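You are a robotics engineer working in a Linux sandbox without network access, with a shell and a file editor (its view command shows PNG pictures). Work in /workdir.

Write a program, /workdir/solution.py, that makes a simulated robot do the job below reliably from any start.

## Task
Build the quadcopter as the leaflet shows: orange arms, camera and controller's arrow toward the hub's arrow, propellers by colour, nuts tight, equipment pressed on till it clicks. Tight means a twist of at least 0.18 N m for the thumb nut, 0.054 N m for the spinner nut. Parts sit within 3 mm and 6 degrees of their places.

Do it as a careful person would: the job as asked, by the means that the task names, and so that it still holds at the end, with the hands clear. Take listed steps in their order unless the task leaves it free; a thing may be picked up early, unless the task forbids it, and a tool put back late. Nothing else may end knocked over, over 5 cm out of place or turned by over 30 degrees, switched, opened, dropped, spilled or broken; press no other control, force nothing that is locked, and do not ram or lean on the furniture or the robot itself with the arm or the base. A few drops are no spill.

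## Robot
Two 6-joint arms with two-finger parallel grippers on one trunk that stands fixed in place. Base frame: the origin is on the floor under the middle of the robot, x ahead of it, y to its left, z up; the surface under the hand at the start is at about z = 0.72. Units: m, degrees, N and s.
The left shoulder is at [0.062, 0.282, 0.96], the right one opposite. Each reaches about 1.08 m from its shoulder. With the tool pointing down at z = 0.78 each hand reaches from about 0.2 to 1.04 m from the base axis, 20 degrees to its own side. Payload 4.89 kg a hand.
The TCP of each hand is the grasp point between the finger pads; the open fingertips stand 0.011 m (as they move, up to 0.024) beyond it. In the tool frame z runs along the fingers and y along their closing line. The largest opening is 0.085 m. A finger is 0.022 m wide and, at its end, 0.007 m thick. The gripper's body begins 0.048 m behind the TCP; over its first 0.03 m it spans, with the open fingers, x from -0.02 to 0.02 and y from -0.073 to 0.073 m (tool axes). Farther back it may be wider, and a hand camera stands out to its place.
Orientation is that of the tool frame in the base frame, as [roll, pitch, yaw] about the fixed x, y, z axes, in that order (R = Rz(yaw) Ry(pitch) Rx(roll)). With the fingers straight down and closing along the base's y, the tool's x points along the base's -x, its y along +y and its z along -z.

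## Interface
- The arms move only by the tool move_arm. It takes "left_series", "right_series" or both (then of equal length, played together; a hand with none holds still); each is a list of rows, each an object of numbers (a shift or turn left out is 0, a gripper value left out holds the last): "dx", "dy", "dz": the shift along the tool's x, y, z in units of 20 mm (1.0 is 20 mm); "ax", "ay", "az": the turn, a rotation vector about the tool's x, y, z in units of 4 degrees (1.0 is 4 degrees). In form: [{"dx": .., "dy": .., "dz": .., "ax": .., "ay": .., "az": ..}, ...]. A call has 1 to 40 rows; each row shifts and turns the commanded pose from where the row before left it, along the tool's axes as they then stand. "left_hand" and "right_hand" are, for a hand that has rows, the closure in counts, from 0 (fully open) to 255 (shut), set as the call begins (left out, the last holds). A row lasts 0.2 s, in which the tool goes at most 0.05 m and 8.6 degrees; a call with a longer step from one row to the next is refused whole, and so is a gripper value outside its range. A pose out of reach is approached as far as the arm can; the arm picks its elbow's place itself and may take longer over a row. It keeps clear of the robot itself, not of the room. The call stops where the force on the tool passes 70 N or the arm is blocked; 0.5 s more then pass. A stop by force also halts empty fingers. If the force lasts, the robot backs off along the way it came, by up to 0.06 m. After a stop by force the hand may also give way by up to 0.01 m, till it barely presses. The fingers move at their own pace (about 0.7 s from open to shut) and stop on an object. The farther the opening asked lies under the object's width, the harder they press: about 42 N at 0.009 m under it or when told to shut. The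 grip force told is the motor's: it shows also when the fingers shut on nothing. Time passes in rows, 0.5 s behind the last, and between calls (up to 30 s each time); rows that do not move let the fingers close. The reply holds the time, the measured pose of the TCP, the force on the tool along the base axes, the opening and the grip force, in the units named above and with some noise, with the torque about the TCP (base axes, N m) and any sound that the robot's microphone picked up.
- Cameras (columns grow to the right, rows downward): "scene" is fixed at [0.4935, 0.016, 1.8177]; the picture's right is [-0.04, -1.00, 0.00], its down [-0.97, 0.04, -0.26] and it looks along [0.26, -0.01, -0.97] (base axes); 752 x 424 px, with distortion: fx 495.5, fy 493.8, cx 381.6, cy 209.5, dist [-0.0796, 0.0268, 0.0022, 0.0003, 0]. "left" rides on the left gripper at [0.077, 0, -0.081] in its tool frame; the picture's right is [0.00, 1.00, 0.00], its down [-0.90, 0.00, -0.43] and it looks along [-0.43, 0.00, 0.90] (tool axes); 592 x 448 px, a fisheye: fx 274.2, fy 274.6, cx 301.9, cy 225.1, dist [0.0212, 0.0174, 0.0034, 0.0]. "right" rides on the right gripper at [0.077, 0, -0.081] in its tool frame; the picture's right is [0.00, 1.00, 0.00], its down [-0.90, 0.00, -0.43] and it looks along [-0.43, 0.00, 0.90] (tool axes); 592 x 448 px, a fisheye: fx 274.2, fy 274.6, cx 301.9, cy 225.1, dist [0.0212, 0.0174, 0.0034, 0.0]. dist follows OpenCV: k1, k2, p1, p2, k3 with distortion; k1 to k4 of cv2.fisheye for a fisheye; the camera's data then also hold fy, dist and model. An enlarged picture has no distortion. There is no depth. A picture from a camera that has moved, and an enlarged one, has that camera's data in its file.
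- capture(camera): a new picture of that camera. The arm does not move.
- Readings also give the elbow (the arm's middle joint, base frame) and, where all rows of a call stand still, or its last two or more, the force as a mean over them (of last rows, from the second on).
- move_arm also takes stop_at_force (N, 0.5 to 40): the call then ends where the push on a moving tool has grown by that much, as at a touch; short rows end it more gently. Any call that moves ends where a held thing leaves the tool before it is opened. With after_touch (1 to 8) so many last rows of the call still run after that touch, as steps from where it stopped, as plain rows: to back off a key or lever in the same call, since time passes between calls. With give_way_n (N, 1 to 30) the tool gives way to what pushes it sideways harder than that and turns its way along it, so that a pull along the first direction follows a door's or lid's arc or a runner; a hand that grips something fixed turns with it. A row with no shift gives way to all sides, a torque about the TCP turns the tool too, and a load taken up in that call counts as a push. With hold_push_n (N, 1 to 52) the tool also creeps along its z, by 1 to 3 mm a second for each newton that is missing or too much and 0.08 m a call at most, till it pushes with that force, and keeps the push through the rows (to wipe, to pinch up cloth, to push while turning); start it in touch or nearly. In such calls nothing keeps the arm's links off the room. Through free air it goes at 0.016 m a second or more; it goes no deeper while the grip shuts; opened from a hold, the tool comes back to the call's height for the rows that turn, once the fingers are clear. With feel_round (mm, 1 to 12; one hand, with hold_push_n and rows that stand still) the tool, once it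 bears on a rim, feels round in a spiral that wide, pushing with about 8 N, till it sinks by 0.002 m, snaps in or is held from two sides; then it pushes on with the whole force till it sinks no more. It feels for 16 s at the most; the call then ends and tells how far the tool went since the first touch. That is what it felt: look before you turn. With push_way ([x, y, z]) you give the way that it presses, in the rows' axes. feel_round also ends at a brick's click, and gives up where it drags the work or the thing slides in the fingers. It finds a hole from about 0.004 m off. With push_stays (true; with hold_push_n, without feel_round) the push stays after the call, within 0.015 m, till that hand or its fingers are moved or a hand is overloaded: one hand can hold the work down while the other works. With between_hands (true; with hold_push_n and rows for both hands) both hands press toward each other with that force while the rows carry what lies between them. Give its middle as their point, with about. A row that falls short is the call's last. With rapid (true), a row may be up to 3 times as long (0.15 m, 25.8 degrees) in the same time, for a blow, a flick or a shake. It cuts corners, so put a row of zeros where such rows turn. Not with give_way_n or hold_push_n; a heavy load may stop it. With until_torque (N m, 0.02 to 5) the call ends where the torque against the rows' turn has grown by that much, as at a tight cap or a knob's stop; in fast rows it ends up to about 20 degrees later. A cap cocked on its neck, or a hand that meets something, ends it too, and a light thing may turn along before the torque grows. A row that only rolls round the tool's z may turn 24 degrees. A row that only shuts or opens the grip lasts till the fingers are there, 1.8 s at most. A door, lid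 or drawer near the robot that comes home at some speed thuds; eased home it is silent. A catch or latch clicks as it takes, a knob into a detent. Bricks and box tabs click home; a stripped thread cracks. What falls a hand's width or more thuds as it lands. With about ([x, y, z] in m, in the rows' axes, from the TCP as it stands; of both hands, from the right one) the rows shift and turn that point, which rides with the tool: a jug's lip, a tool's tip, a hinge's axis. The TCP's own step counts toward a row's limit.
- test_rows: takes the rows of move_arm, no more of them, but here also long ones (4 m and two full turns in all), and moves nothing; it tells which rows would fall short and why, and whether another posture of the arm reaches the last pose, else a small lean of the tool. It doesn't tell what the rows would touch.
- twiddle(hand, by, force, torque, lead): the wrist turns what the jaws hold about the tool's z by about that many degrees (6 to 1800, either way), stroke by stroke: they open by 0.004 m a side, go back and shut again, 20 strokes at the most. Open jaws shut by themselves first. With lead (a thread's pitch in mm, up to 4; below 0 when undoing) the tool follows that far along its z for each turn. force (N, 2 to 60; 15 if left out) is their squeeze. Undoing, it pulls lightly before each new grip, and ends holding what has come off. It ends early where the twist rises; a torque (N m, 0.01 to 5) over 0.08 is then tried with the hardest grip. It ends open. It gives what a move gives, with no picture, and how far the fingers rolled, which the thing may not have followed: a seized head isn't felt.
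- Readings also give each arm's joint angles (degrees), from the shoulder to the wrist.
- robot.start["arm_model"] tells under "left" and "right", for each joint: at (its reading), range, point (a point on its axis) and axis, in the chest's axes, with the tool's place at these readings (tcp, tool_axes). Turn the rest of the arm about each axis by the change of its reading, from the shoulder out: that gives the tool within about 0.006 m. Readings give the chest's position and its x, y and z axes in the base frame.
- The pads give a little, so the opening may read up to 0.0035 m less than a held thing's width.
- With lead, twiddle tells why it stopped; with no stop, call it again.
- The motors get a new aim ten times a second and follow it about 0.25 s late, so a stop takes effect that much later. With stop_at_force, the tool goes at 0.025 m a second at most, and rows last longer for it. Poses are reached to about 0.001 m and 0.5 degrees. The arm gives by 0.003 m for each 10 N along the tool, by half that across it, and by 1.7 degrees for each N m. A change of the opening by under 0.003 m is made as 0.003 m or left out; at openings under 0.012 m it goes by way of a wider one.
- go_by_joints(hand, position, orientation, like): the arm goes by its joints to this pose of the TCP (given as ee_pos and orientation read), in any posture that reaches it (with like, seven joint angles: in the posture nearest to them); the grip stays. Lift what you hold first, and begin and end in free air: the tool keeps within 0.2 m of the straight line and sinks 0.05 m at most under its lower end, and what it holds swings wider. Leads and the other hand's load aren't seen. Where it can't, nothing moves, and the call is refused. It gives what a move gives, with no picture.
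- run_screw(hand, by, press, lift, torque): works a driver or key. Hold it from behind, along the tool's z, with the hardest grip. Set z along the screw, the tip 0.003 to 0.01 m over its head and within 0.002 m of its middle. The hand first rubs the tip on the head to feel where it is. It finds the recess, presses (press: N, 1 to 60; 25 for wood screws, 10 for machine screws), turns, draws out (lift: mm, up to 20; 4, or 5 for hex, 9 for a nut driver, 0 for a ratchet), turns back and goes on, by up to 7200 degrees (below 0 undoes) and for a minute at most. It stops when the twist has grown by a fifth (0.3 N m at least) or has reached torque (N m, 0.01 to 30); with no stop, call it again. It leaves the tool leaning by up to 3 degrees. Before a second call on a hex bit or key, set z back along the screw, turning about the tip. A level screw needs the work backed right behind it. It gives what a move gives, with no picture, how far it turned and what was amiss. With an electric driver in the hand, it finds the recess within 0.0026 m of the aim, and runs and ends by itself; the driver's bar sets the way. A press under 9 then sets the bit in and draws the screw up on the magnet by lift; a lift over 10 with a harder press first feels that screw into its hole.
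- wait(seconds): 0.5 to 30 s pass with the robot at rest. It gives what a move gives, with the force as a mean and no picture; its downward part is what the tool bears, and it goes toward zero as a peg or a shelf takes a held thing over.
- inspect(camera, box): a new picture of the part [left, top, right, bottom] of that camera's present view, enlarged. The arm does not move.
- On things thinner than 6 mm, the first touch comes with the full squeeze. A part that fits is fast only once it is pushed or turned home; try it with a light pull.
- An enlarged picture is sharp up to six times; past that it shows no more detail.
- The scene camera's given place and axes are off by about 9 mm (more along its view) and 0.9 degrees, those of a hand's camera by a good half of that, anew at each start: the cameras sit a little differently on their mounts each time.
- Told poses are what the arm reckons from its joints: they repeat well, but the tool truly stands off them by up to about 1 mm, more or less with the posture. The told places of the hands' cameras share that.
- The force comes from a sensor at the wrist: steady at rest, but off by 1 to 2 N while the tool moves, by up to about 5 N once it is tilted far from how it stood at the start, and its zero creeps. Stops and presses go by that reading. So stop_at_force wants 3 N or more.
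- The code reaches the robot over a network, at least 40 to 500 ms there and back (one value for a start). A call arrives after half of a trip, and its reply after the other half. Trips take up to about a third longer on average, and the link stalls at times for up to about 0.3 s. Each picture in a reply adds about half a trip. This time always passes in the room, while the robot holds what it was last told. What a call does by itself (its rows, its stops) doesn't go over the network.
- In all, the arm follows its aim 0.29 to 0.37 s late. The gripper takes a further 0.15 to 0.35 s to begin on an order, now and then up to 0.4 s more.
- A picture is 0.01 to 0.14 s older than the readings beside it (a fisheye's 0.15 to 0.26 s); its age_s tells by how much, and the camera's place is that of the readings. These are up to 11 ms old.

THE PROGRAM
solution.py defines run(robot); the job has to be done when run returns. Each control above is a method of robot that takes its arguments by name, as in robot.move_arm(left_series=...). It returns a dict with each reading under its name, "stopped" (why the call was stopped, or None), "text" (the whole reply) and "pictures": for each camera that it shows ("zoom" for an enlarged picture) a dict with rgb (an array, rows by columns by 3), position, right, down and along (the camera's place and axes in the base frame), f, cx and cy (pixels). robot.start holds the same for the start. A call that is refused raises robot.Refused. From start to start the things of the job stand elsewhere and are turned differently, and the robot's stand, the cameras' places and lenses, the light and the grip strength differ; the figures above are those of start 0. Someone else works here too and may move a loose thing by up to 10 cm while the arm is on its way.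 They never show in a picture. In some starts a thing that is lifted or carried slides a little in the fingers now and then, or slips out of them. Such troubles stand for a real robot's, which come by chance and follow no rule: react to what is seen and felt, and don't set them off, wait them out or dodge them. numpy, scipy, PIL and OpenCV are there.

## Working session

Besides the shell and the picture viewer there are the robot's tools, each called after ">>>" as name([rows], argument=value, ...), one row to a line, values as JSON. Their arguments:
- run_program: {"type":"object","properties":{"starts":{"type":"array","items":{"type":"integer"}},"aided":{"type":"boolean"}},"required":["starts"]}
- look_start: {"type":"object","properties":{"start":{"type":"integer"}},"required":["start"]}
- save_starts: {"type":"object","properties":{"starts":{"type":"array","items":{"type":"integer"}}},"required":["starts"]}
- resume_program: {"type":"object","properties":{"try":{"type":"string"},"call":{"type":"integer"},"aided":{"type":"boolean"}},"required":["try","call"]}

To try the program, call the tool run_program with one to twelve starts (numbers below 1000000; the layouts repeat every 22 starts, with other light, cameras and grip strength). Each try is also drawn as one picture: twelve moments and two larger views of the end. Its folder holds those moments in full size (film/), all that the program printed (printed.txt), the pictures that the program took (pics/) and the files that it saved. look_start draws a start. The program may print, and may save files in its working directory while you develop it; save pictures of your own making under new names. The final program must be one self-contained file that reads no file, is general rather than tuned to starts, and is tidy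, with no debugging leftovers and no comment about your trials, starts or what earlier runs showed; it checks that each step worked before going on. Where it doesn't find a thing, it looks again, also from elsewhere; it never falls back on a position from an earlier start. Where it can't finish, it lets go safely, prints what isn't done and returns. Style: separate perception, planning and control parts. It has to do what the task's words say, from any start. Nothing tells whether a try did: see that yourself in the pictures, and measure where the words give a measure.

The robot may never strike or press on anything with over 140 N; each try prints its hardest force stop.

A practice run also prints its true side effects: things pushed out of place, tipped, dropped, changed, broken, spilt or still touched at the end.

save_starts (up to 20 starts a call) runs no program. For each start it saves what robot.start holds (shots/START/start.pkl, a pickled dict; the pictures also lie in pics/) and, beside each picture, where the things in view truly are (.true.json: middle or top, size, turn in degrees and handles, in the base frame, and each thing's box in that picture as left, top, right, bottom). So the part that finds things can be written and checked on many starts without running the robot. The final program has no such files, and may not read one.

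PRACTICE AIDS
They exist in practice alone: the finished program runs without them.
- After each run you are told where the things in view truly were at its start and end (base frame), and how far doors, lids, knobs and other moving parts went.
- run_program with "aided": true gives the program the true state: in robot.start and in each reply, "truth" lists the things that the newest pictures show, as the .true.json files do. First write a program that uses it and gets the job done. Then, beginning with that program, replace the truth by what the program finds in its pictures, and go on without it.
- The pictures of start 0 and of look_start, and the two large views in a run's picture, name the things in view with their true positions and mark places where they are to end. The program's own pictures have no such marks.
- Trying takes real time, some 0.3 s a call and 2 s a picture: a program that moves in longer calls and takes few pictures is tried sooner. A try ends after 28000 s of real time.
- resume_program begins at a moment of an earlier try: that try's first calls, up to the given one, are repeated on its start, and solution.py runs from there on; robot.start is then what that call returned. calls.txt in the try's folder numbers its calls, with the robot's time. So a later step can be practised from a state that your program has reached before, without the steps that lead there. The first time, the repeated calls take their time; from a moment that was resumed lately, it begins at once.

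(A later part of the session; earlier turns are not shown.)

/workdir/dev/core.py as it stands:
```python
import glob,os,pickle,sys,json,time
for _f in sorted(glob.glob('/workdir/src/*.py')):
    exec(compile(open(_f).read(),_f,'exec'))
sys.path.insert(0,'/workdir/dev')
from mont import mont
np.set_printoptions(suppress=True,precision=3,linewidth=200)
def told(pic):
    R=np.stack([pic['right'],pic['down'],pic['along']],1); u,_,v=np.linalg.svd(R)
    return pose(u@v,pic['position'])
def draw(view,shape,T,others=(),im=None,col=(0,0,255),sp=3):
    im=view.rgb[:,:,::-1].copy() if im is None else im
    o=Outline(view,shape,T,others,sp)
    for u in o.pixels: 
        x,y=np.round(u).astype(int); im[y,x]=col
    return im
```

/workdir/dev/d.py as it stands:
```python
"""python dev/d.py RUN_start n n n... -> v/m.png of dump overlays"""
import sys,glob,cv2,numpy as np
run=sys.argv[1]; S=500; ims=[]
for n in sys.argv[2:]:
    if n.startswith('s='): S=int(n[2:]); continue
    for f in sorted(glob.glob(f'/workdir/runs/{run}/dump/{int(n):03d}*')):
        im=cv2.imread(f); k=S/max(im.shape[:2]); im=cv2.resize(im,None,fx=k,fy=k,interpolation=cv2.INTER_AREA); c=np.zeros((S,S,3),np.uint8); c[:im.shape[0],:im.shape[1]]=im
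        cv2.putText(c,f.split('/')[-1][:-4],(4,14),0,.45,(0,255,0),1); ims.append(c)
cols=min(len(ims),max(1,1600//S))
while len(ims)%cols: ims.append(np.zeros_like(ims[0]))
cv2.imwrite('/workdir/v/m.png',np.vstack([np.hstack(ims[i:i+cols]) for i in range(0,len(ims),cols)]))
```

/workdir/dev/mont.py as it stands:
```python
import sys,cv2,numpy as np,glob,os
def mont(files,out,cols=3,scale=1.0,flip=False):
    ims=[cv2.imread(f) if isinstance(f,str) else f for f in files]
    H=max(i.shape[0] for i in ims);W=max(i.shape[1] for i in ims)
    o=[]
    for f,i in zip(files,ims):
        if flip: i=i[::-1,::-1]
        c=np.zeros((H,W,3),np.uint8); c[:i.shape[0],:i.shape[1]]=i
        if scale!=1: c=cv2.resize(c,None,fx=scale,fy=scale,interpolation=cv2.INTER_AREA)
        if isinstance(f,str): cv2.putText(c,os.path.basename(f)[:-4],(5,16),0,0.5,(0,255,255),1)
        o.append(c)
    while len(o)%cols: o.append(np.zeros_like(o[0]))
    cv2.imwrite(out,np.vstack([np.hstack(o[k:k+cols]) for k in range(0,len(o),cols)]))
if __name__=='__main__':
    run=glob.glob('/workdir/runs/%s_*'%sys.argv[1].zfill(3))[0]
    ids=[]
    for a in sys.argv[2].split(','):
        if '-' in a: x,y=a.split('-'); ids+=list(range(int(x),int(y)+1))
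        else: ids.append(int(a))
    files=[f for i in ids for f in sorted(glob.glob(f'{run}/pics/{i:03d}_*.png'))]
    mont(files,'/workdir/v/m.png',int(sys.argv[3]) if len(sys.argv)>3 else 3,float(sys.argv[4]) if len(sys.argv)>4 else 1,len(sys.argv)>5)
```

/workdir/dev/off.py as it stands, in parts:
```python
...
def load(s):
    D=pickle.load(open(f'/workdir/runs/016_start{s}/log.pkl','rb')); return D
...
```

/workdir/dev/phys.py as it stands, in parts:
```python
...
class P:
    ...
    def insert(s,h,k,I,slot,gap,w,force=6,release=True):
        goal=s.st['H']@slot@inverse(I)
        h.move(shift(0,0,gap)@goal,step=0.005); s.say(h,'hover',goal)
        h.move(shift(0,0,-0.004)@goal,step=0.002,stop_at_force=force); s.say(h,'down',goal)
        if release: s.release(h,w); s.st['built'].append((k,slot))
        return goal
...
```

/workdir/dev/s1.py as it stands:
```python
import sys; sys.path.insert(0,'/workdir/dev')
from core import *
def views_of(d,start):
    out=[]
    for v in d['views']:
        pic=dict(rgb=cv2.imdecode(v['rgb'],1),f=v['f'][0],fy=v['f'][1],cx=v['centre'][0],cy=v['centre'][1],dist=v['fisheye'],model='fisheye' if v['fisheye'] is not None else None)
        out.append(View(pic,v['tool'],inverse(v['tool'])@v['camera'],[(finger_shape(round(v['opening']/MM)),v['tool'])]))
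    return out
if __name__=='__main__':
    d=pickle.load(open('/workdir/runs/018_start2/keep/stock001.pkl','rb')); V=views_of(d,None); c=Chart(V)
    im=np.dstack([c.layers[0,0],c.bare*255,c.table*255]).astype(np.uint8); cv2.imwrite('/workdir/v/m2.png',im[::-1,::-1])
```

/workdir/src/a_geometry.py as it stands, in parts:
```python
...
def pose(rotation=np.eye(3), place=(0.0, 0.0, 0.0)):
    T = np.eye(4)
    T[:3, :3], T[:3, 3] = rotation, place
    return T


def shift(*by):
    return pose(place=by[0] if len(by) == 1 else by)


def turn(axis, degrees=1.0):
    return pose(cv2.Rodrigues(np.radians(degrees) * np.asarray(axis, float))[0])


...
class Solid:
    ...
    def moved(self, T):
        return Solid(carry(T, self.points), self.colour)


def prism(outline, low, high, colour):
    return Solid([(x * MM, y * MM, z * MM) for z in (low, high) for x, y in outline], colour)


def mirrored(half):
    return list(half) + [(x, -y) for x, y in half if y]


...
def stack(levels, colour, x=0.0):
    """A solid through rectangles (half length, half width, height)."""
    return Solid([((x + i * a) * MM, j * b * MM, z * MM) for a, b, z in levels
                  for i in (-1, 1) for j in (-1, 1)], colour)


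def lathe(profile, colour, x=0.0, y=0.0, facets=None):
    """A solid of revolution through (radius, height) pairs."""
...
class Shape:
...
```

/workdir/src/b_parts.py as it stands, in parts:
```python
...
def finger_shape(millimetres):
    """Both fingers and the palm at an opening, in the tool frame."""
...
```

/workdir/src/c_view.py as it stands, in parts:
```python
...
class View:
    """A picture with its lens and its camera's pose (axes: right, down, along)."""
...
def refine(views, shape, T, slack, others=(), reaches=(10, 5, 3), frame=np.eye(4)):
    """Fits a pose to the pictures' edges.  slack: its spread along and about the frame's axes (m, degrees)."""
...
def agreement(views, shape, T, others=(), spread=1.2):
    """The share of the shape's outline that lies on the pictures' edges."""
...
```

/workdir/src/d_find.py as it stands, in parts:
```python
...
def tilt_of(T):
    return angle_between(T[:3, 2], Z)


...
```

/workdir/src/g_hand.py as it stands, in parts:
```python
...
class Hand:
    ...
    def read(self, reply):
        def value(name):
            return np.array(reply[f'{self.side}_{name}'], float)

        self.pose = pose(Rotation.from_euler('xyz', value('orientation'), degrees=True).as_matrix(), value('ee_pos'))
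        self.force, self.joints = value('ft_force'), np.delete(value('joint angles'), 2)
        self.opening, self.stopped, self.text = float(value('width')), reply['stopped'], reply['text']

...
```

View /workdir/v/m.png

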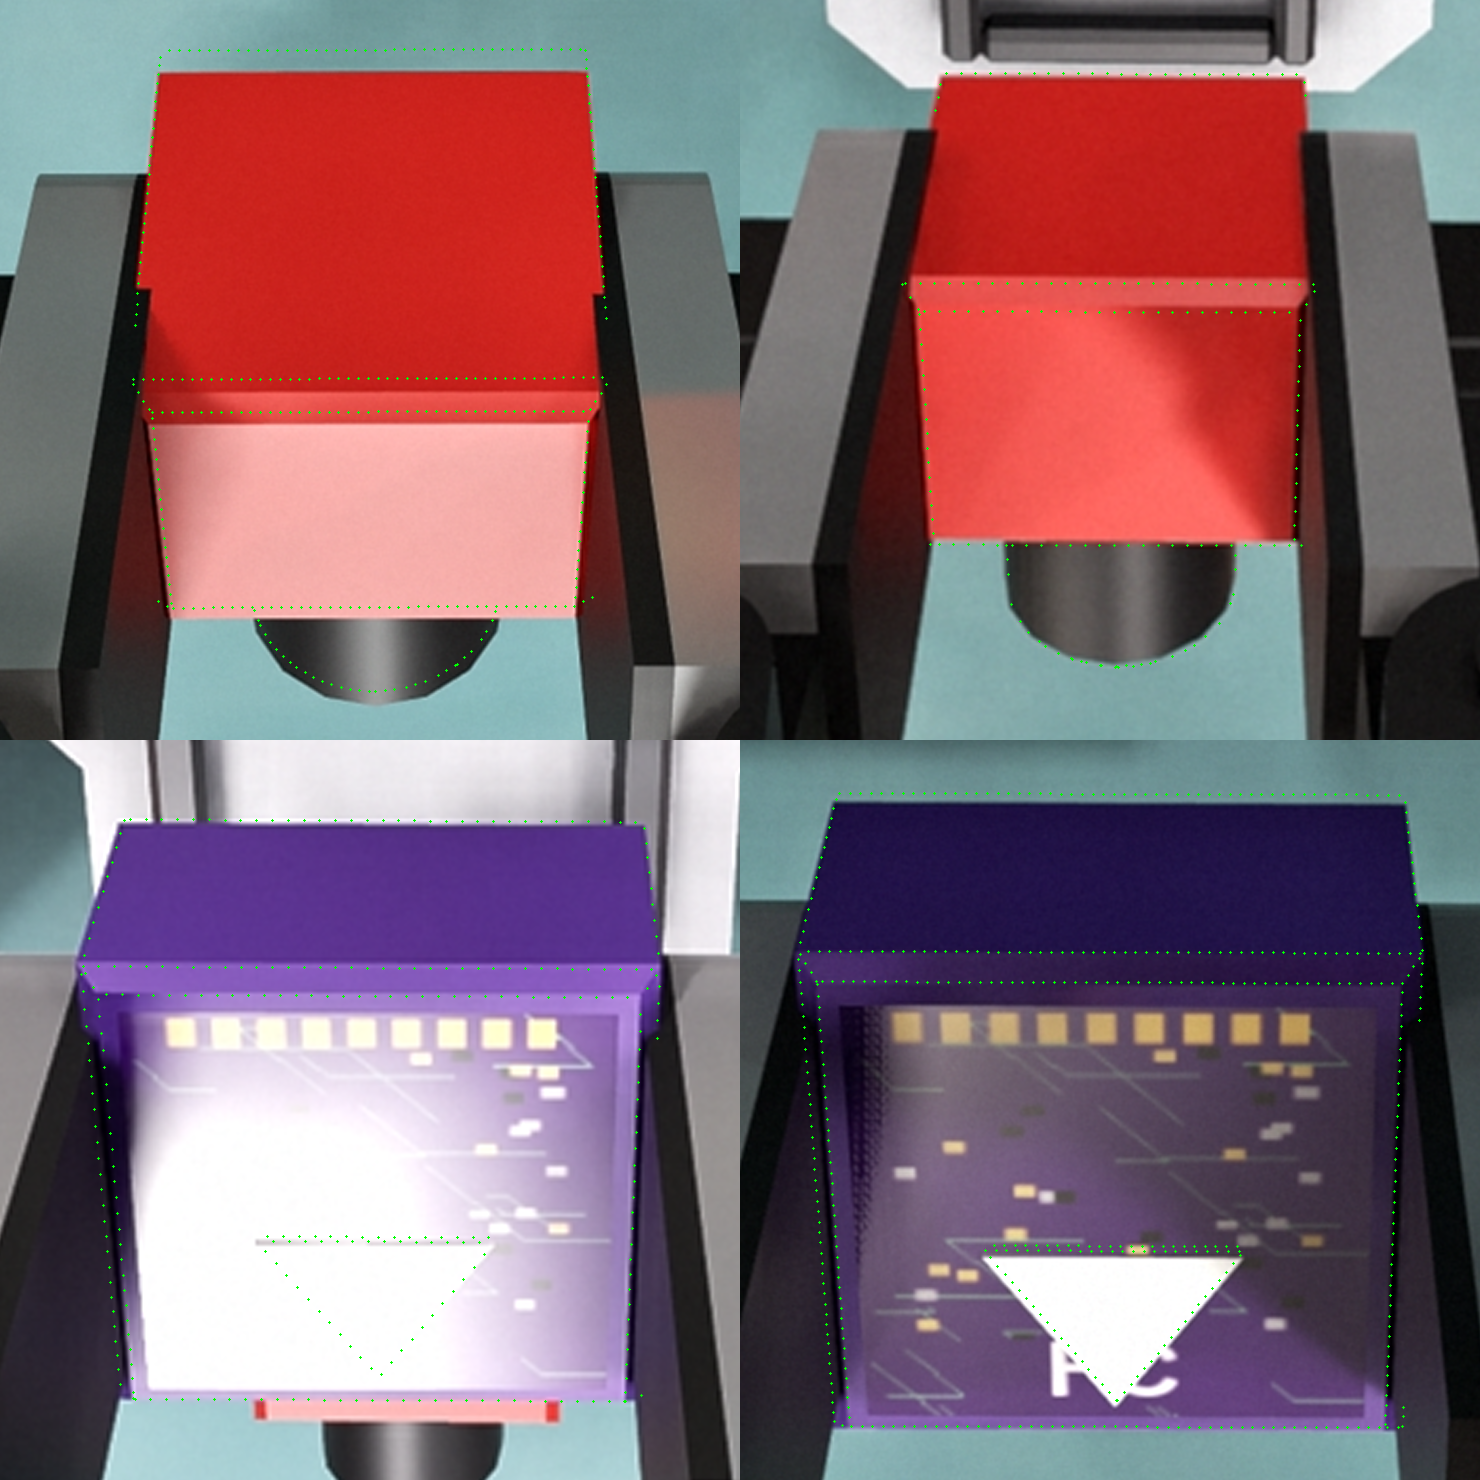

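```bash
cd /workdir; cat > dev/h4.py <<'E'
import sys,re; sys.path.insert(0,'/workdir/dev')
from core import *
from s1 import views_of
KN={s.kind.name:s.kind for s in STEPS}
D=pickle.load(open('/workdir/dev/held.pkl','rb'))
def camera(c0,h1,h2,c,a,b,L,lz):
    lens = lathe([(6.9, a), (6.9, L-.8), (6.2, L)], 'black').moved(shift(0, 0, lz * MM) @ turn(Y, 90))
    return Shape([stack([(a-.9,b-.9,0),(a,b,c0), (a,b,h1), (a-c,b-c,h2)], 'red'), lens])
def battery(c0,h1,h2,c,a,b,s):
    return Shape([stack([(a-.9,b-.9,0),(a,b,c0), (a,b,h1), (a-c,b-c,h2)], 'yellow'),stack([(s, b+.2, 14), (s, b+.2, h2+.2)], 'dark')])
def controller(c0,h1,h2,c,a,x0,w,x1,t):
    return Shape([stack([(a-.9,a-.9,0),(a,a,c0), (a,a,h1), (a-c,a-c,h2)], 'purple'),prism(mirrored([(x0, w), (x1, 0)]), h2-.1, h2+t, 'white')])
def canopy(c0,h1,h2,a,b,a2,b2):
    return Shape([stack([(a-.9,b-.9,0),(a,b,c0),(a,b,h1), (a2,b2,h2)], 'blue'),stack([(27, 3.5, h2-.1), (27, 3.5, h2+.2)], 'white')])
P0=dict(camera=[.8,20.7,21.8,1,9,11,19.8,13],battery=[.8,20.7,21.6,1,28,15,7.3],controller=[.8,13.6,14.6,.93,14,1.95,6.1,11.2,.25],canopy=[.3,20.6,27.8,42.6,21.9,34,13])
for name in sys.argv[1:]:
    cases=[]
    for d in [d for d in D if d['kind']==name][:7]:
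        pic=json.load(open(d['file']+'.json')); pic['rgb']=cv2.imread(d['file']+'.png')[:,:,::-1]; tool=d['tool']
        if '3.0] y0' in d['line'] or '0.0 1.4]' in d['line']: continue
        cases.append([[View(pic,tool,d['mount'],[(finger_shape(round(d['op'])),tool)])],tool@d['H'],tool,(2*MM,.7*MM,.3*MM,.5,.5,1)])
    n=0
    for f in sorted(glob.glob('/workdir/runs/018*/keep/id*.pkl')):
        d=pickle.load(open(f,'rb'))
        if d['kind']==name and n<7 and tilt_of(d['P'])<5 and d['P'][2,3]<.725:
            V=views_of(d,None)
            if agreement(V,KN[name].shape,d['P'],(),2.)>.45: cases.append([V,d['P'],np.eye(4),(2*MM,2*MM,.2*MM,.2,.2,2)]); n+=1
    def score(p,re=False):
        S=globals()[name](*p); q=0
        for c in cases:
            P=refine(c[0],S,c[1],c[3],(),(8,4,3) if re else (4,),frame=c[2]); q+=agreement(c[0],S,P,(),1.5)
            if re: c[1]=P
        return q/len(cases)
    p=np.array(P0[name],float); best=score(p,True); print(name,len(cases),best)
    for step in (.3,.15,.08):
        for i in range(len(p)):
            for s in (1,-1):
                while True:
                    p2=p.copy(); p2[i]+=s*step
                    if p2[i]<.04: break
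                    q=score(p2)
                    if q>best+1e-3: p,best=p2,q
                    else: break
        best=score(p,True); print(p,round(best,3),flush=True)
E
(timeout 560 python3 dev/h4.py camera battery > v/a.txt &  timeout 560 python3 dev/h4.py controller canopy > v/b.txt; wait); cat v/a.txt v/b.txt
```

```text
camera 10 0.5382637354189839
[ 0.8 20.7 21.8  1.   9.  11.  19.8 13. ] 0.552
[ 0.8  20.7  21.8   1.    9.   11.15 19.8  13.  ] 0.559
[ 0.64 20.7  21.8   1.    9.08 11.07 19.72 13.08] 0.599
battery 9 0.6536466463020187
[ 0.8 21.  21.6  1.3 28.  15.   7.3] 0.734
[ 0.95 21.   21.6   1.3  28.15 15.    7.3 ] 0.741
[ 1.03 21.   21.6   1.3  28.07 15.08  7.3 ] 0.756
controller 13 0.5987015337693762
[ 0.5  13.6  14.6   0.93 14.    1.95  6.1  11.2   0.25] 0.611
[ 0.65 13.6  14.6   0.93 14.    1.95  6.1  11.2   0.4 ] 0.621
[ 0.65 13.68 14.6   0.93 14.    1.95  6.1  11.2   0.4 ] 0.623
canopy 8 0.5173654295191129
[ 0.3 19.7 28.1 42.6 21.9 33.4 13. ] 0.586
[ 0.15 19.7  28.1  42.6  21.9  33.4  13.  ] 0.591
[ 0.15 19.7  28.1  42.6  21.9  33.32 13.08] 0.593
```

```bash
cd /workdir; python3 - <<'E'
import json
for t in json.load(open('shots/1/pics/000_scene.true.json'))['things'][10:]: print(t['name'],t['size'],t['foot_top_z'])
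E
python3 - <<'E'
s=open('/workdir/dev/h4.py').read()
s=s[:s.index("    p=np.array(P0[name]")]+"""    for c in cases: c.append(c[1])
    res=[]
    for c0,h,c in itertools.product((.5,.8,1.1),dict(camera=(21.4,21.7,22),battery=(21.4,21.7,22),controller=(14,14.3,14.6))[name],(.8,1,1.2)):
        for k in cases: k[1]=k[4]
        p=list(P0[name]); p[:4]=c0,h-c,h,c
        if name=='controller': p[-1]=14.85-h
        res.append((round(score(p,True),3),c0,h,c))
    print(name,sorted(res)[::-1][:7],flush=True)
"""
open('/workdir/dev/h5.py','w').write(s)
E
(timeout 560 python3 dev/h5.py camera battery > v/a.txt &  timeout 560 python3 dev/h5.py controller > v/b.txt; wait); cat v/a.txt v/b.txt
```

```text
thumb nut [0.026, 0.026, 0.013] [0.72, 0.733]
flight controller [0.028, 0.028, 0.015] [0.72, 0.735]
small battery [0.03, 0.056, 0.022] [0.72, 0.742]
nose camera [0.022, 0.029, 0.022] [0.72, 0.742]
snap canopy [0.044, 0.086, 0.028] [0.72, 0.748]
compass mast [0.032, 0.032, 0.053] [0.708, 0.759]
camera [(np.float64(0.532), 0.8, 21.7, 1), (np.float64(0.53), 0.5, 21.7, 1), (np.float64(0.522), 0.8, 22, 1), (np.float64(0.516), 0.8, 21.7, 0.8), (np.float64(0.512), 0.5, 21.4, 0.8), (np.float64(0.504), 0.5, 21.7, 0.8), (np.float64(0.501), 1.1, 22, 1)]
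battery [(np.float64(0.656), 1.1, 22, 1), (np.float64(0.647), 1.1, 22, 0.8), (np.float64(0.645), 0.8, 21.7, 1), (np.float64(0.642), 0.8, 21.7, 0.8), (np.float64(0.641), 0.8, 22, 1), (np.float64(0.64), 1.1, 21.7, 0.8), (np.float64(0.638), 1.1, 21.7, 1)]
controller [(np.float64(0.607), 0.5, 14.6, 1), (np.float64(0.604), 0.8, 14.6, 1), (np.float64(0.586), 0.5, 14.3, 1), (np.float64(0.564), 1.1, 14.6, 1), (np.float64(0.563), 0.5, 14.3, 0.8), (np.float64(0.559), 0.8, 14.6, 0.8), (np.float64(0.558), 0.5, 14.6, 0.8)]
```

```bash
cd /workdir; python3 - <<'E'
import sys; sys.path.insert(0,'/workdir/dev')
from sub import *
sub('src/g_hand.py',"return bool(self.stopped) and abs(self.torque @ self.pose[:3, 2]) > 0.85 * torque","return bool(self.stopped)")
E
```

```text
(no output)
```

>>> run_program(starts=[0,4,7,8,9,10], aided=true)

```text
start 0: the program ran to its end; ended at 1150 s after 491 calls; force stops 0; side effects: none; picture: runs/019_start0/film.png
truly, at the start (base frame, m): quadcopter hub middle [0.869, 0.019, 0.743], turned 16.0 degrees; motor arm middle [0.671, 0.03, 0.748], turned 26.0 degrees; motor arm middle [0.773, 0.333, 0.755], turned 179.0 degrees; motor arm middle [0.645, 0.163, 0.748], turned -59.0 degrees; motor arm middle [0.773, 0.393, 0.755], turned 179.0 degrees; top deck middle [0.988, 0.333, 0.74], turned -63.0 degrees; small propeller middle [0.661, -0.05, 0.725], turned 17.0 degrees; small propeller middle [0.677, -0.354, 0.725], turned -172.0 degrees; small propeller middle [0.725, -0.296, 0.725], turned 14.0 degrees; small propeller middle [0.777, -0.449, 0.725], turned 163.0 degrees; thumb nut middle [0.977, -0.026, 0.726], turned -40.0 degrees; flight controller middle [0.905, -0.121, 0.727], turned 93.0 degrees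; small battery middle [0.695, -0.211, 0.731], turned -56.0 degrees; nose camera middle [0.983, -0.277, 0.731], turned 128.0 degrees; snap canopy middle [0.93, -0.202, 0.734], turned -93.0 degrees; compass mast middle [1.118, -0.336, 0.734], turned -178.0 degrees
truly, at the end (base frame, m): quadcopter hub middle [0.592, -0.138, 0.743], turned -81.0 degrees; motor arm middle [0.544, -0.2, 0.755], turned -129.0 degrees; motor arm middle [0.529, -0.089, 0.755], turned 141.0 degrees; motor arm middle [0.64, -0.076, 0.755], turned 51.0 degrees; motor arm middle [0.654, -0.185, 0.755], turned -39.0 degrees; top deck middle [0.598, -0.136, 0.757], turned -79.0 degrees; small propeller middle [0.57, 0.34, 0.725], turned 0.0 degrees; small propeller middle [0.677, -0.354, 0.725], turned -172.0 degrees; small propeller middle [0.725, -0.296, 0.725], turned 14.0 degrees; small propeller middle [0.777, -0.449, 0.725], turned 163.0 degrees; thumb nut middle [0.592, -0.138, 0.759], turned -36.0 degrees; flight controller middle [0.905, -0.121, 0.727], turned 93.0 degrees; small battery middle [0.54, 0.1, 0.731], turned -60.0 degrees; nose camera middle [0.983, -0.277, 0.731], turned 128.0 degrees; snap canopy middle [0.93, -0.202, 0.734], turned -93.0 degrees; compass mast middle [1.118, -0.336, 0.734], turned -178.0 degrees
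Step 4: the thumb nut is not where it was seen.
Step 4: the thumb nut does not sit in its place.
Step 4: the thumb nut is not where it was seen.
Step 4: no thumb nut is to be seen.
Step 4: no thumb nut is to be seen.
Step 4: no thumb nut is to be seen.
Step 4: no thumb nut is to be seen.
Step 4: no thumb nut is to be seen.
Step 4: no thumb nut is to be seen.
Step 4: no thumb nut is to be seen.
Not done: thumb nut (step 4), camera (step 5), battery (step 5), controller (step 5), canopy (step 6), mast (step 7), green propeller (step 8), green propeller (step 8), white propeller (step 8), white propeller (step 8), spinner nut (step 9), spinner nut (step 9), spinner nut (step 9), spinner nut (step 9).

start 4: the program ran to its end; ended at 984 s after 434 calls; force stops 0; side effects: none; picture: runs/019_start4/film.png
truly, at the start (base frame, m): quadcopter hub middle [0.755, -0.08, 0.743], turned -124.0 degrees; motor arm middle [0.651, 0.059, 0.748], turned 16.0 degrees; motor arm middle [0.701, 0.295, 0.755], turned 180.0 degrees; motor arm middle [0.661, 0.197, 0.748], turned -59.0 degrees; motor arm middle [0.701, 0.355, 0.755], turned 180.0 degrees; top deck middle [0.917, 0.378, 0.738], turned -34.0 degrees; small propeller middle [0.605, -0.214, 0.725], turned -19.0 degrees; small propeller middle [0.622, -0.364, 0.725], turned 7.0 degrees; small propeller middle [0.557, -0.297, 0.725], turned 157.0 degrees; small propeller middle [0.603, -0.476, 0.725], turned -4.0 degrees; thumb nut middle [0.813, 0.033, 0.726], turned -144.0 degrees; flight controller middle [0.784, -0.325, 0.727], turned -113.0 degrees; small battery middle [0.876, -0.525, 0.731], turned 98.0 degrees; nose camera middle [0.943, -0.368, 0.731], turned 17.0 degrees; snap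 canopy middle [0.994, -0.468, 0.734], turned 38.0 degrees; compass mast middle [0.878, -0.039, 0.734], turned 69.0 degrees
truly, at the end (base frame, m): quadcopter hub middle [0.505, -0.02, 0.743], turned 52.0 degrees; motor arm middle [0.584, -0.012, 0.755], turned 4.0 degrees; motor arm middle [0.513, -0.098, 0.755], turned -86.0 degrees; motor arm middle [0.427, -0.027, 0.755], turned -176.0 degrees; motor arm middle [0.498, 0.059, 0.755], turned 94.0 degrees; top deck middle [0.5, -0.016, 0.757], turned 54.0 degrees; small propeller middle [0.605, -0.214, 0.725], turned -19.0 degrees; small propeller middle [0.622, -0.364, 0.725], turned 7.0 degrees; small propeller middle [0.557, -0.297, 0.725], turned 157.0 degrees; small propeller middle [0.603, -0.476, 0.725], turned -4.0 degrees; thumb nut middle [0.505, -0.02, 0.759], turned -143.0 degrees; flight controller middle [0.784, -0.325, 0.727], turned -113.0 degrees; small battery middle [0.876, -0.525, 0.731], turned 98.0 degrees; nose camera middle [0.943, -0.368, 0.731], turned 17.0 degrees; snap canopy middle [0.994, -0.468, 0.734], turned 38.0 degrees; compass mast middle [0.878, -0.039, 0.734], turned 69.0 degrees
Step 3: the top deck is not where it was seen.
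Step 3: the top deck is not where it was seen.
Step 4: the thumb nut does not sit in its place.
Step 4: the thumb nut is not where it was seen.
Step 4: no thumb nut is to be seen.
Step 4: no thumb nut is to be seen.
Step 4: no thumb nut is to be seen.
Step 4: no thumb nut is to be seen.
Step 4: no thumb nut is to be seen.
Step 4: no thumb nut is to be seen.
Step 4: no thumb nut is to be seen.
Step 4: no thumb nut is to be seen.
Not done: thumb nut (step 4), camera (step 5), battery (step 5), controller (step 5), canopy (step 6), mast (step 7), green propeller (step 8), green propeller (step 8), white propeller (step 8), white propeller (step 8), spinner nut (step 9), spinner nut (step 9), spinner nut (step 9), spinner nut (step 9).

start 7: the program ran to its end; ended at 2181 s after 854 calls; force stops 0; side effects: none; picture: runs/019_start7/film.png
truly, at the start (base frame, m): quadcopter hub middle [0.714, -0.046, 0.743], turned -85.0 degrees; motor arm middle [0.585, 0.096, 0.748], turned 113.0 degrees; motor arm middle [0.537, 0.389, 0.748], turned 9.0 degrees; motor arm middle [0.652, 0.232, 0.755], turned 175.0 degrees; motor arm middle [0.71, 0.427, 0.748], turned 158.0 degrees; top deck middle [0.86, 0.363, 0.736], turned 18.0 degrees; small propeller middle [0.65, -0.182, 0.725], turned 123.0 degrees; small propeller middle [0.617, -0.381, 0.725], turned 15.0 degrees; small propeller middle [0.475, -0.238, 0.725], turned -41.0 degrees; small propeller middle [0.711, -0.481, 0.725], turned -20.0 degrees; thumb nut middle [0.782, 0.1, 0.726], turned -79.0 degrees; flight controller middle [0.789, -0.27, 0.727], turned -153.0 degrees; small battery middle [0.851, -0.484, 0.731], turned -94.0 degrees; nose camera middle [0.896, -0.329, 0.731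], turned -5.0 degrees; snap canopy middle [0.976, -0.347, 0.734], turned 0.0 degrees; compass mast middle [0.81, -0.165, 0.734], turned 122.0 degrees
truly, at the end (base frame, m): quadcopter hub middle [0.54, -0.198, 0.743], turned 117.0 degrees; motor arm middle [0.563, -0.123, 0.755], turned 74.0 degrees; motor arm middle [0.615, -0.22, 0.755], turned -15.0 degrees; motor arm middle [0.517, -0.273, 0.755], turned -106.0 degrees; motor arm middle [0.465, -0.175, 0.755], turned 164.0 degrees; top deck middle [0.534, -0.202, 0.757], turned 117.0 degrees; small propeller middle [0.421, -0.163, 0.776], turned -106.0 degrees; small propeller middle [0.575, -0.078, 0.776], turned -16.0 degrees; small propeller middle [0.66, -0.232, 0.776], turned 76.0 degrees; small propeller middle [0.505, -0.317, 0.776], turned -16.0 degrees; small battery middle [0.493, -0.223, 0.764], turned -63.0 degrees; nose camera middle [0.617, -0.159, 0.764], turned 117.0 degrees; snap canopy middle [0.561, -0.188, 0.767], turned -63.0 degrees; compass mast middle [0.453, -0.243, 0.78], turned 122.0 degrees; spinner nut middle [0.43, -0.02, 0.731], turned 7.0 degrees; spinner nut middle [0.575, -0.078, 0.793], turned -43.0 degrees
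Step 1: the white propeller is not where it was seen.
Step 9: the spinner nut is not where it was seen.
Step 9: the spinner nut is not where it was seen.
Step 9: the spinner nut is not where it was seen.
Step 9: the spinner nut is not where it was seen.
Step 9: there is no way to take the spinner nut.
Step 9: there is no free way for the left hand.
Step 9: there is no free way for the left hand.
Step 9: there is no free way for the left hand.
Step 9: there is no free way for the left hand.
Step 9: there is no free way for the left hand.
Step 9: there is no free way for the left hand.
Step 9: there is no free way for the left hand.
Not done: spinner nut (step 9), spinner nut (step 9), spinner nut (step 9).

start 8: the program ran to its end; ended at 2128 s after 864 calls; force stops 0; side effects: none; picture: runs/019_start8/film.png
truly, at the start (base frame, m): quadcopter hub middle [0.724, 0.126, 0.743], turned -132.0 degrees; motor arm middle [0.743, 0.252, 0.755], turned 176.0 degrees; motor arm middle [0.751, 0.371, 0.755], turned 176.0 degrees; motor arm middle [0.524, 0.237, 0.748], turned 71.0 degrees; motor arm middle [0.642, 0.503, 0.748], turned -136.0 degrees; top deck middle [0.994, 0.373, 0.737], turned -87.0 degrees; small propeller middle [0.689, -0.108, 0.725], turned 151.0 degrees; small propeller middle [0.824, -0.213, 0.725], turned -3.0 degrees; small propeller middle [0.666, -0.237, 0.725], turned -82.0 degrees; small propeller middle [0.771, -0.331, 0.725], turned 54.0 degrees; thumb nut middle [0.916, 0.21, 0.726], turned 106.0 degrees; flight controller middle [0.835, -0.004, 0.727], turned -86.0 degrees; small battery middle [0.618, -0.363, 0.731], turned 21.0 degrees; nose camera middle [0.917, -0.285, 0.731], turned 150.0 degrees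; snap canopy middle [0.949, -0.145, 0.734], turned -3.0 degrees; compass mast middle [0.864, -0.077, 0.734], turned 171.0 degrees
truly, at the end (base frame, m): quadcopter hub middle [0.57, 0.0, 0.743], turned -48.0 degrees; motor arm middle [0.568, -0.078, 0.755], turned -91.0 degrees; motor arm middle [0.492, 0.003, 0.755], turned 179.0 degrees; motor arm middle [0.573, 0.078, 0.755], turned 90.0 degrees; motor arm middle [0.649, -0.003, 0.755], turned -1.0 degrees; top deck middle [0.575, 0.004, 0.757], turned -47.0 degrees; small propeller middle [0.446, 0.004, 0.776], turned 89.0 degrees; small propeller middle [0.567, -0.124, 0.776], turned 24.0 degrees; small propeller middle [0.695, -0.004, 0.776], turned 90.0 degrees; small propeller middle [0.573, 0.125, 0.776], turned -1.0 degrees; small battery middle [0.609, 0.035, 0.764], turned 134.0 degrees; nose camera middle [0.507, -0.06, 0.764], turned -47.0 degrees; snap canopy middle [0.553, -0.017, 0.767], turned 133.0 degrees; compass mast middle [0.642, 0.066, 0.78], turned 145.0 degrees; spinner nut middle [0.948, -0.057, 0.729], turned -136.0 degrees; spinner nut middle [0.567, -0.125, 0.793], turned -45.0 degrees
Step 3: there is no way to take the top deck.
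Step 9: the spinner nut is not where it was seen.
Step 9: the spinner nut is not where it was seen.
Step 9: the spinner nut is not where it was seen.
Step 9: the spinner nut is not where it was seen.
Step 9: the spinner nut is not where it was seen.
Step 9: the spinner nut is not where it was seen.
Step 9: the spinner nut is not where it was seen.
Step 9: the spinner nut is not where it was seen.
Step 9: the spinner nut is not where it was seen.
Step 9: there is no way to take the spinner nut.
Not done: spinner nut (step 9), spinner nut (step 9), spinner nut (step 9).

start 9: the program ran to its end; ended at 1822 s after 808 calls; force stops 0; side effects: none; picture: runs/019_start9/film.png
truly, at the start (base frame, m): quadcopter hub middle [0.709, -0.125, 0.743], turned 65.0 degrees; motor arm middle [0.647, -0.005, 0.748], turned -177.0 degrees; motor arm middle [0.51, 0.282, 0.748], turned -38.0 degrees; motor arm middle [0.638, 0.137, 0.748], turned -3.0 degrees; motor arm middle [0.701, 0.305, 0.755], turned 180.0 degrees; top deck middle [0.903, 0.337, 0.736], turned -65.0 degrees; small propeller middle [0.557, -0.2, 0.725], turned -115.0 degrees; small propeller middle [0.597, -0.414, 0.725], turned 167.0 degrees; small propeller middle [0.783, -0.264, 0.725], turned -25.0 degrees; small propeller middle [0.771, -0.533, 0.725], turned -144.0 degrees; thumb nut middle [0.841, 0.058, 0.726], turned -95.0 degrees; flight controller middle [0.882, -0.238, 0.727], turned 177.0 degrees; small battery middle [0.858, -0.038, 0.731], turned 13.0 degrees; nose camera middle [1.04, -0.373, 0.731], turned -138.0 degrees; snap canopy middle [0.966, -0.474, 0.734], turned -128.0 degrees; compass mast middle [0.686, 0.066, 0.734], turned -95.0 degrees
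truly, at the end (base frame, m): quadcopter hub middle [0.534, -0.202, 0.743], turned -149.0 degrees; motor arm middle [0.457, -0.181, 0.755], turned 163.0 degrees; motor arm middle [0.553, -0.126, 0.755], turned 75.0 degrees; motor arm middle [0.609, -0.222, 0.755], turned -16.0 degrees; motor arm middle [0.512, -0.277, 0.755], turned -108.0 degrees; top deck middle [0.538, -0.208, 0.757], turned -149.0 degrees; small propeller middle [0.498, -0.321, 0.776], turned 163.0 degrees; small propeller middle [0.413, -0.167, 0.776], turned -108.0 degrees; small propeller middle [0.565, -0.081, 0.776], turned -15.0 degrees; small propeller middle [0.653, -0.235, 0.776], turned -106.0 degrees; small battery middle [0.561, -0.247, 0.764], turned -149.0 degrees; nose camera middle [0.49, -0.128, 0.764], turned -148.0 degrees; snap canopy middle [0.522, -0.182, 0.767], turned -149.0 degrees; compass mast middle [0.585, -0.286, 0.78], turned -16.0 degrees; spinner nut middle [0.843, -0.121, 0.729], turned -82.0 degrees; spinner nut middle [0.826, -0.341, 0.729], turned -138.0 degrees
Step 9: the spinner nut is not where it was seen.
Step 9: there is no way to take the spinner nut.
Step 9: there is no way to take the spinner nut.
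Step 9: there is no way to take the spinner nut.
Step 9: there is no way to take the spinner nut.
Step 9: the spinner nut is not where it was seen.
Step 9: the spinner nut is not where it was seen.
Step 9: the spinner nut is not where it was seen.
Step 9: the spinner nut is not where it was seen.
Step 9: the spinner nut is not where it was seen.
Not done: spinner nut (step 9), spinner nut (step 9), spinner nut (step 9), spinner nut (step 9).

start 10: the program ran to its end; ended at 881 s after 270 calls; force stops 6, the hardest at 76 N; side effects: quad arm fr is still touched; quad camera is still touched; picture: runs/019_start10/film.png
truly, at the start (base frame, m): quadcopter hub middle [0.755, 0.069, 0.743], turned 43.0 degrees; motor arm middle [0.551, 0.171, 0.748], turned 26.0 degrees; motor arm middle [0.714, 0.373, 0.755], turned 179.0 degrees; motor arm middle [0.713, 0.313, 0.755], turned 179.0 degrees; motor arm middle [0.554, 0.304, 0.748], turned -73.0 degrees; top deck middle [0.919, 0.312, 0.74], turned -155.0 degrees; small propeller middle [0.681, -0.141, 0.725], turned 81.0 degrees; small propeller middle [0.554, -0.292, 0.725], turned -56.0 degrees; small propeller middle [0.706, -0.248, 0.725], turned -1.0 degrees; small propeller middle [0.811, -0.415, 0.725], turned 176.0 degrees; thumb nut middle [0.816, -0.045, 0.726], turned 98.0 degrees; flight controller middle [0.889, -0.099, 0.727], turned -131.0 degrees; small battery middle [0.796, -0.13, 0.731], turned 23.0 degrees; nose camera middle [0.883, -0.267, 0.731], turned -124.0 degrees; snap canopy middle [0.687, -0.33, 0.734], turned -12.0 degrees; compass mast middle [0.957, -0.341, 0.734], turned -14.0 degrees
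truly, at the end (base frame, m): quadcopter hub middle [0.556, 0.093, 0.744], turned -115.0 degrees; motor arm middle [0.48, 0.068, 0.756], turned -163.0 degrees; motor arm middle [0.531, 0.168, 0.755], turned 107.0 degrees; motor arm middle [0.58, 0.018, 0.756], turned -73.0 degrees; motor arm middle [0.63, 0.117, 0.755], turned 17.0 degrees; top deck middle [0.562, 0.091, 0.757], turned -114.0 degrees; small propeller middle [0.681, -0.141, 0.725], turned 81.0 degrees; small propeller middle [0.554, -0.292, 0.725], turned -56.0 degrees; small propeller middle [0.706, -0.248, 0.725], turned -1.0 degrees; small propeller middle [0.811, -0.415, 0.725], turned 176.0 degrees; thumb nut middle [0.556, 0.093, 0.759], turned 130.0 degrees; flight controller middle [0.889, -0.099, 0.727], turned -131.0 degrees; small battery middle [0.796, -0.13, 0.731], turned 23.0 degrees; nose camera middle [0.513, 0.203, 0.785], turned -149.0 degrees; snap canopy middle [0.687, -0.33, 0.734], turned -12.0 degrees; compass mast middle [0.957, -0.341, 0.734], turned -14.0 degrees
Step 5: the build is not where it was.
Step 5: the right hand did not get where it should.
Step 5: the right hand did not get where it should.
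Step 5: the right hand did not get where it should.
Step 5: the right hand did not get where it should.
Step 5: the right hand did not get where it should.
Step 5: the right hand did not get where it should.
Step 5: the right hand did not get where it should.
Step 5: the right hand did not get where it should.
Step 5: the right hand did not get where it should.
Finishing: the right hand did not get where it should.
Finishing: the right hand did not get where it should.
Finishing: the right hand did not get where it should.
Finishing: the right hand did not get where it should.
Not done: camera (step 5), battery (step 5), controller (step 5), canopy (step 6), mast (step 7), green propeller (step 8), green propeller (step 8), white propeller (step 8), white propeller (step 8), spinner nut (step 9), spinner nut (step 9), spinner nut (step 9), spinner nut (step 9).
```

```bash
cd /workdir; for s in 0 4 7 8 9 10; do echo == $s; grep -h "wring\|twiddle\|DONE 6\|DONE 16\|the twist\|torque" runs/019_start$s/log.txt | grep -v "680.0, [01].[08]) 680" | cut -c1-175; done; grep -A14 "DONE 6" runs/019_start10/log.txt | cut -c1-150; tail -1 runs/019_start7/log.txt
```

```text
== 0
 319  882    wring (60.0, 0.22) False [-0.5 0.8 0.6] [-0.7 0.3 59.4] F [-3.7 -0.1 12.6] T [210.0 -80.0 10.0]
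 323  903    wring (60.0, 0.22) False [-1.7 2.6 0.1] [-1.2 -0.4 59.2] F [-7.4 5.7 12.8] T [640.0 -310.0 110.0]
 328  918    STOPPED move_arm stopped in row 19 (right hand): the torque grew by the amount asked; the commanded pose is now the measured one
 328  918    wring (60.0, 0.22) True [-0.3 1.4 0.3] [-0.2 -0.3 22.0] F [-1.0 0.3 1.2] T [-20.0 -190.0 -60.0]
== 4
 239  690    wring (60.0, 0.22) False [0.3 -0.8 2.1] [-0.4 -0.4 60.1] F [0.0 2.3 14.0] T [10.0 -50.0 50.0]
 244  706    wring (60.0, 0.22) False [1.1 -2.6 1.1] [0.2 -0.2 59.7] F [-2.7 -2.7 11.3] T [-10.0 70.0 100.0]
 249  722    STOPPED move_arm stopped in row 25 (left hand): the torque grew by the amount asked; the commanded pose is now the measured one
 249  722    wring (60.0, 0.22) True [0.0 -2.0 1.7] [0.1 -0.2 31.4] F [0.6 0.6 0.6] T [-110.0 0.0 -110.0]
== 7
 277  829    wring (60.0, 0.22) False [0.5 -1.4 2.2] [0.2 -0.4 60.0] F [-2.2 0.4 12.0] T [200.0 150.0 30.0]
 282  847    wring (60.0, 0.22) False [0.2 -1.3 0.8] [0.1 0.0 59.5] F [-3.3 0.3 11.3] T [150.0 180.0 40.0]
 287  866    STOPPED move_arm stopped in row 34 (left hand): the torque grew by the amount asked; the commanded pose is now the measured one
 287  866    wring (60.0, 0.22) True [0.1 -0.7 2.9] [-0.0 -0.3 47.3] F [-0.3 -0.4 0.9] T [-80.0 -50.0 -180.0]
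 291  874 DONE 6 h-3 a0 a0 a-1 a-1 d-3
 740 1960    wring (60.0, 0.08) False [-0.3 -0.9 1.4] [-0.2 -0.3 59.7] F [-1.7 1.1 11.7] T [-30.0 -220.0 -30.0]
 745 1978    wring (60.0, 0.08) False [-0.9 -0.1 2.3] [-0.3 -0.1 59.9] F [-1.5 0.0 12.7] T [50.0 -190.0 10.0]
 750 1991    STOPPED move_arm stopped in row 18 (left hand): the torque grew by the amount asked; the commanded pose is now the measured one
 750 1991    wring (60.0, 0.08) True [-1.1 0.1 2.5] [-0.2 -0.1 20.6] F [-0.9 -0.6 1.5] T [90.0 -190.0 -100.0]
 754 1998 DONE 16 h-3 a-1 a0 a-1 a-1 d-3
== 8
 238  722    wring (60.0, 0.22) False [0.2 -0.6 1.9] [0.2 -0.6 59.7] F [-1.8 -0.5 12.4] T [70.0 120.0 50.0]
 242  738    wring (60.0, 0.22) False [0.4 -1.1 0.6] [-0.2 0.0 59.6] F [-1.8 -1.9 12.8] T [70.0 -30.0 50.0]
 247  755    STOPPED move_arm stopped in row 34 (left hand): the torque grew by the amount asked; the commanded pose is now the measured one
 247  755    wring (60.0, 0.22) True [-0.3 0.3 1.0] [-0.2 0.1 46.2] F [0.7 0.0 1.6] T [70.0 60.0 -160.0]
 251  762 DONE 6 h-3 a-1 a-1 a-1 a0 d-2
 564 1539    wring (60.0, 0.08) False [-0.5 -0.6 2.6] [-0.0 -0.4 59.5] F [-0.4 -2.9 10.2] T [-20.0 40.0 10.0]
 569 1557    wring (60.0, 0.08) False [-0.4 -0.8 3.2] [-0.1 -0.0 59.7] F [-0.9 -2.5 11.6] T [-130.0 -50.0 20.0]
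 574 1572    STOPPED move_arm stopped in row 22 (right hand): the torque grew by the amount asked; the commanded pose is now the measured one
 574 1572    wring (60.0, 0.08) True [-1.2 -0.5 3.6] [-0.0 -0.3 28.0] F [-1.1 -0.5 1.4] T [70.0 -70.0 -100.0]
 578 1578 DONE 16 h-3 a-1 a-1 a0 a-1 d-2
== 9
 240  697    wring (60.0, 0.22) False [-0.4 -1.0 2.5] [-0.1 0.0 59.8] F [-1.2 1.7 12.5] T [-150.0 20.0 50.0]
 245  714    wring (60.0, 0.22) False [-1.0 0.7 1.8] [-0.2 0.0 59.6] F [-0.9 2.9 12.7] T [-10.0 -110.0 30.0]
 250  732    STOPPED move_arm stopped in row 36 (left hand): the torque grew by the amount asked; the commanded pose is now the measured one
 250  732    wring (60.0, 0.22) True [-1.2 0.7 3.6] [-0.2 -0.1 51.8] F [-0.4 0.8 1.8] T [-170.0 -40.0 -130.0]
 254  739 DONE 6 h1 a-2 a0 a-1 a-2 d1
== 10
 223  749    wring (60.0, 0.22) False [-0.3 -0.9 1.3] [-0.2 0.1 59.7] F [-2.4 -0.8 11.0] T [60.0 10.0 30.0]
 227  767    wring (60.0, 0.22) False [-0.6 0.1 2.3] [-0.2 -0.3 59.6] F [-1.4 0.0 11.7] T [-30.0 -10.0 50.0]
 232  786    STOPPED move_arm stopped in row 35 (left hand): the torque grew by the amount asked; the commanded pose is now the measured one
 232  786    wring (60.0, 0.22) True [-0.7 0.7 2.9] [-0.1 0.1 47.4] F [0.4 0.3 0.3] T [-110.0 -50.0 -190.0]
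 236  794 DONE 6 h44 a41 a41 a41 a41 d-45
 236  794 DONE 6 h44 a41 a41 a41 a41 d-45
 236  794 STEP 7 camera cpu 63
 241  809    identify camera #66 q0.59 at [887.9 -270.2 720.0] moved [0.2 0.6 -0.0] tr [0.4 -0.3 -0.1] y1 t0/0 cpu4
 241  809   TAKE camera right [0.0 0.0 6.0] lean 0/0 skew 0 open 38 to [510.7 60.8 753.6] t0
 243  819    take camera #67 q0.65 [0.7 -0.2 0.0] [-0.0 -0.0 0.0] tr [1.1 -0.5 -0.1] y1 t0/0
 246  827    shut 22.0 F [0.3 0.0 -0.3]
 247  827    sight_grip camera #68 q0.57 [-0.3 0.2 0.0] [-0.2 -0.2 0.6] tr [0.9 -0.2 -0.1] y0 t0/0
 250  834    held #69 q0.57 [0.1 -0.0 0.0] [-0.0 0.0 0.3] tr [0.7 -0.1 -0.7] y0 t0/0 
 250  834    sight_anchors topdeck #70 q0.10 [-4.6 9.7 0.0] [0.0 -0.0 2.9] tr [-11.2 6.5 0.5] y-43 t0/0
 250  834 SETBACK the build is not where it was True
 251  839 SETBACK the right hand did not get where it should False
 253  844    STOPPED move_arm stopped in row 5 (right hand): the force on the tool passed its limit at 73 N (the readings are from after the stop); th
 253  844 SETBACK the right hand did not get where it should True
 255  848 SETBACK the right hand did not get where it should False
 256  850    STOPPED move_arm stopped in row 5 (right hand): the force on the tool passed its limit at 75 N (the readings are from after the stop); th
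 854 2181 END cpu 198 mem 448 MB
```

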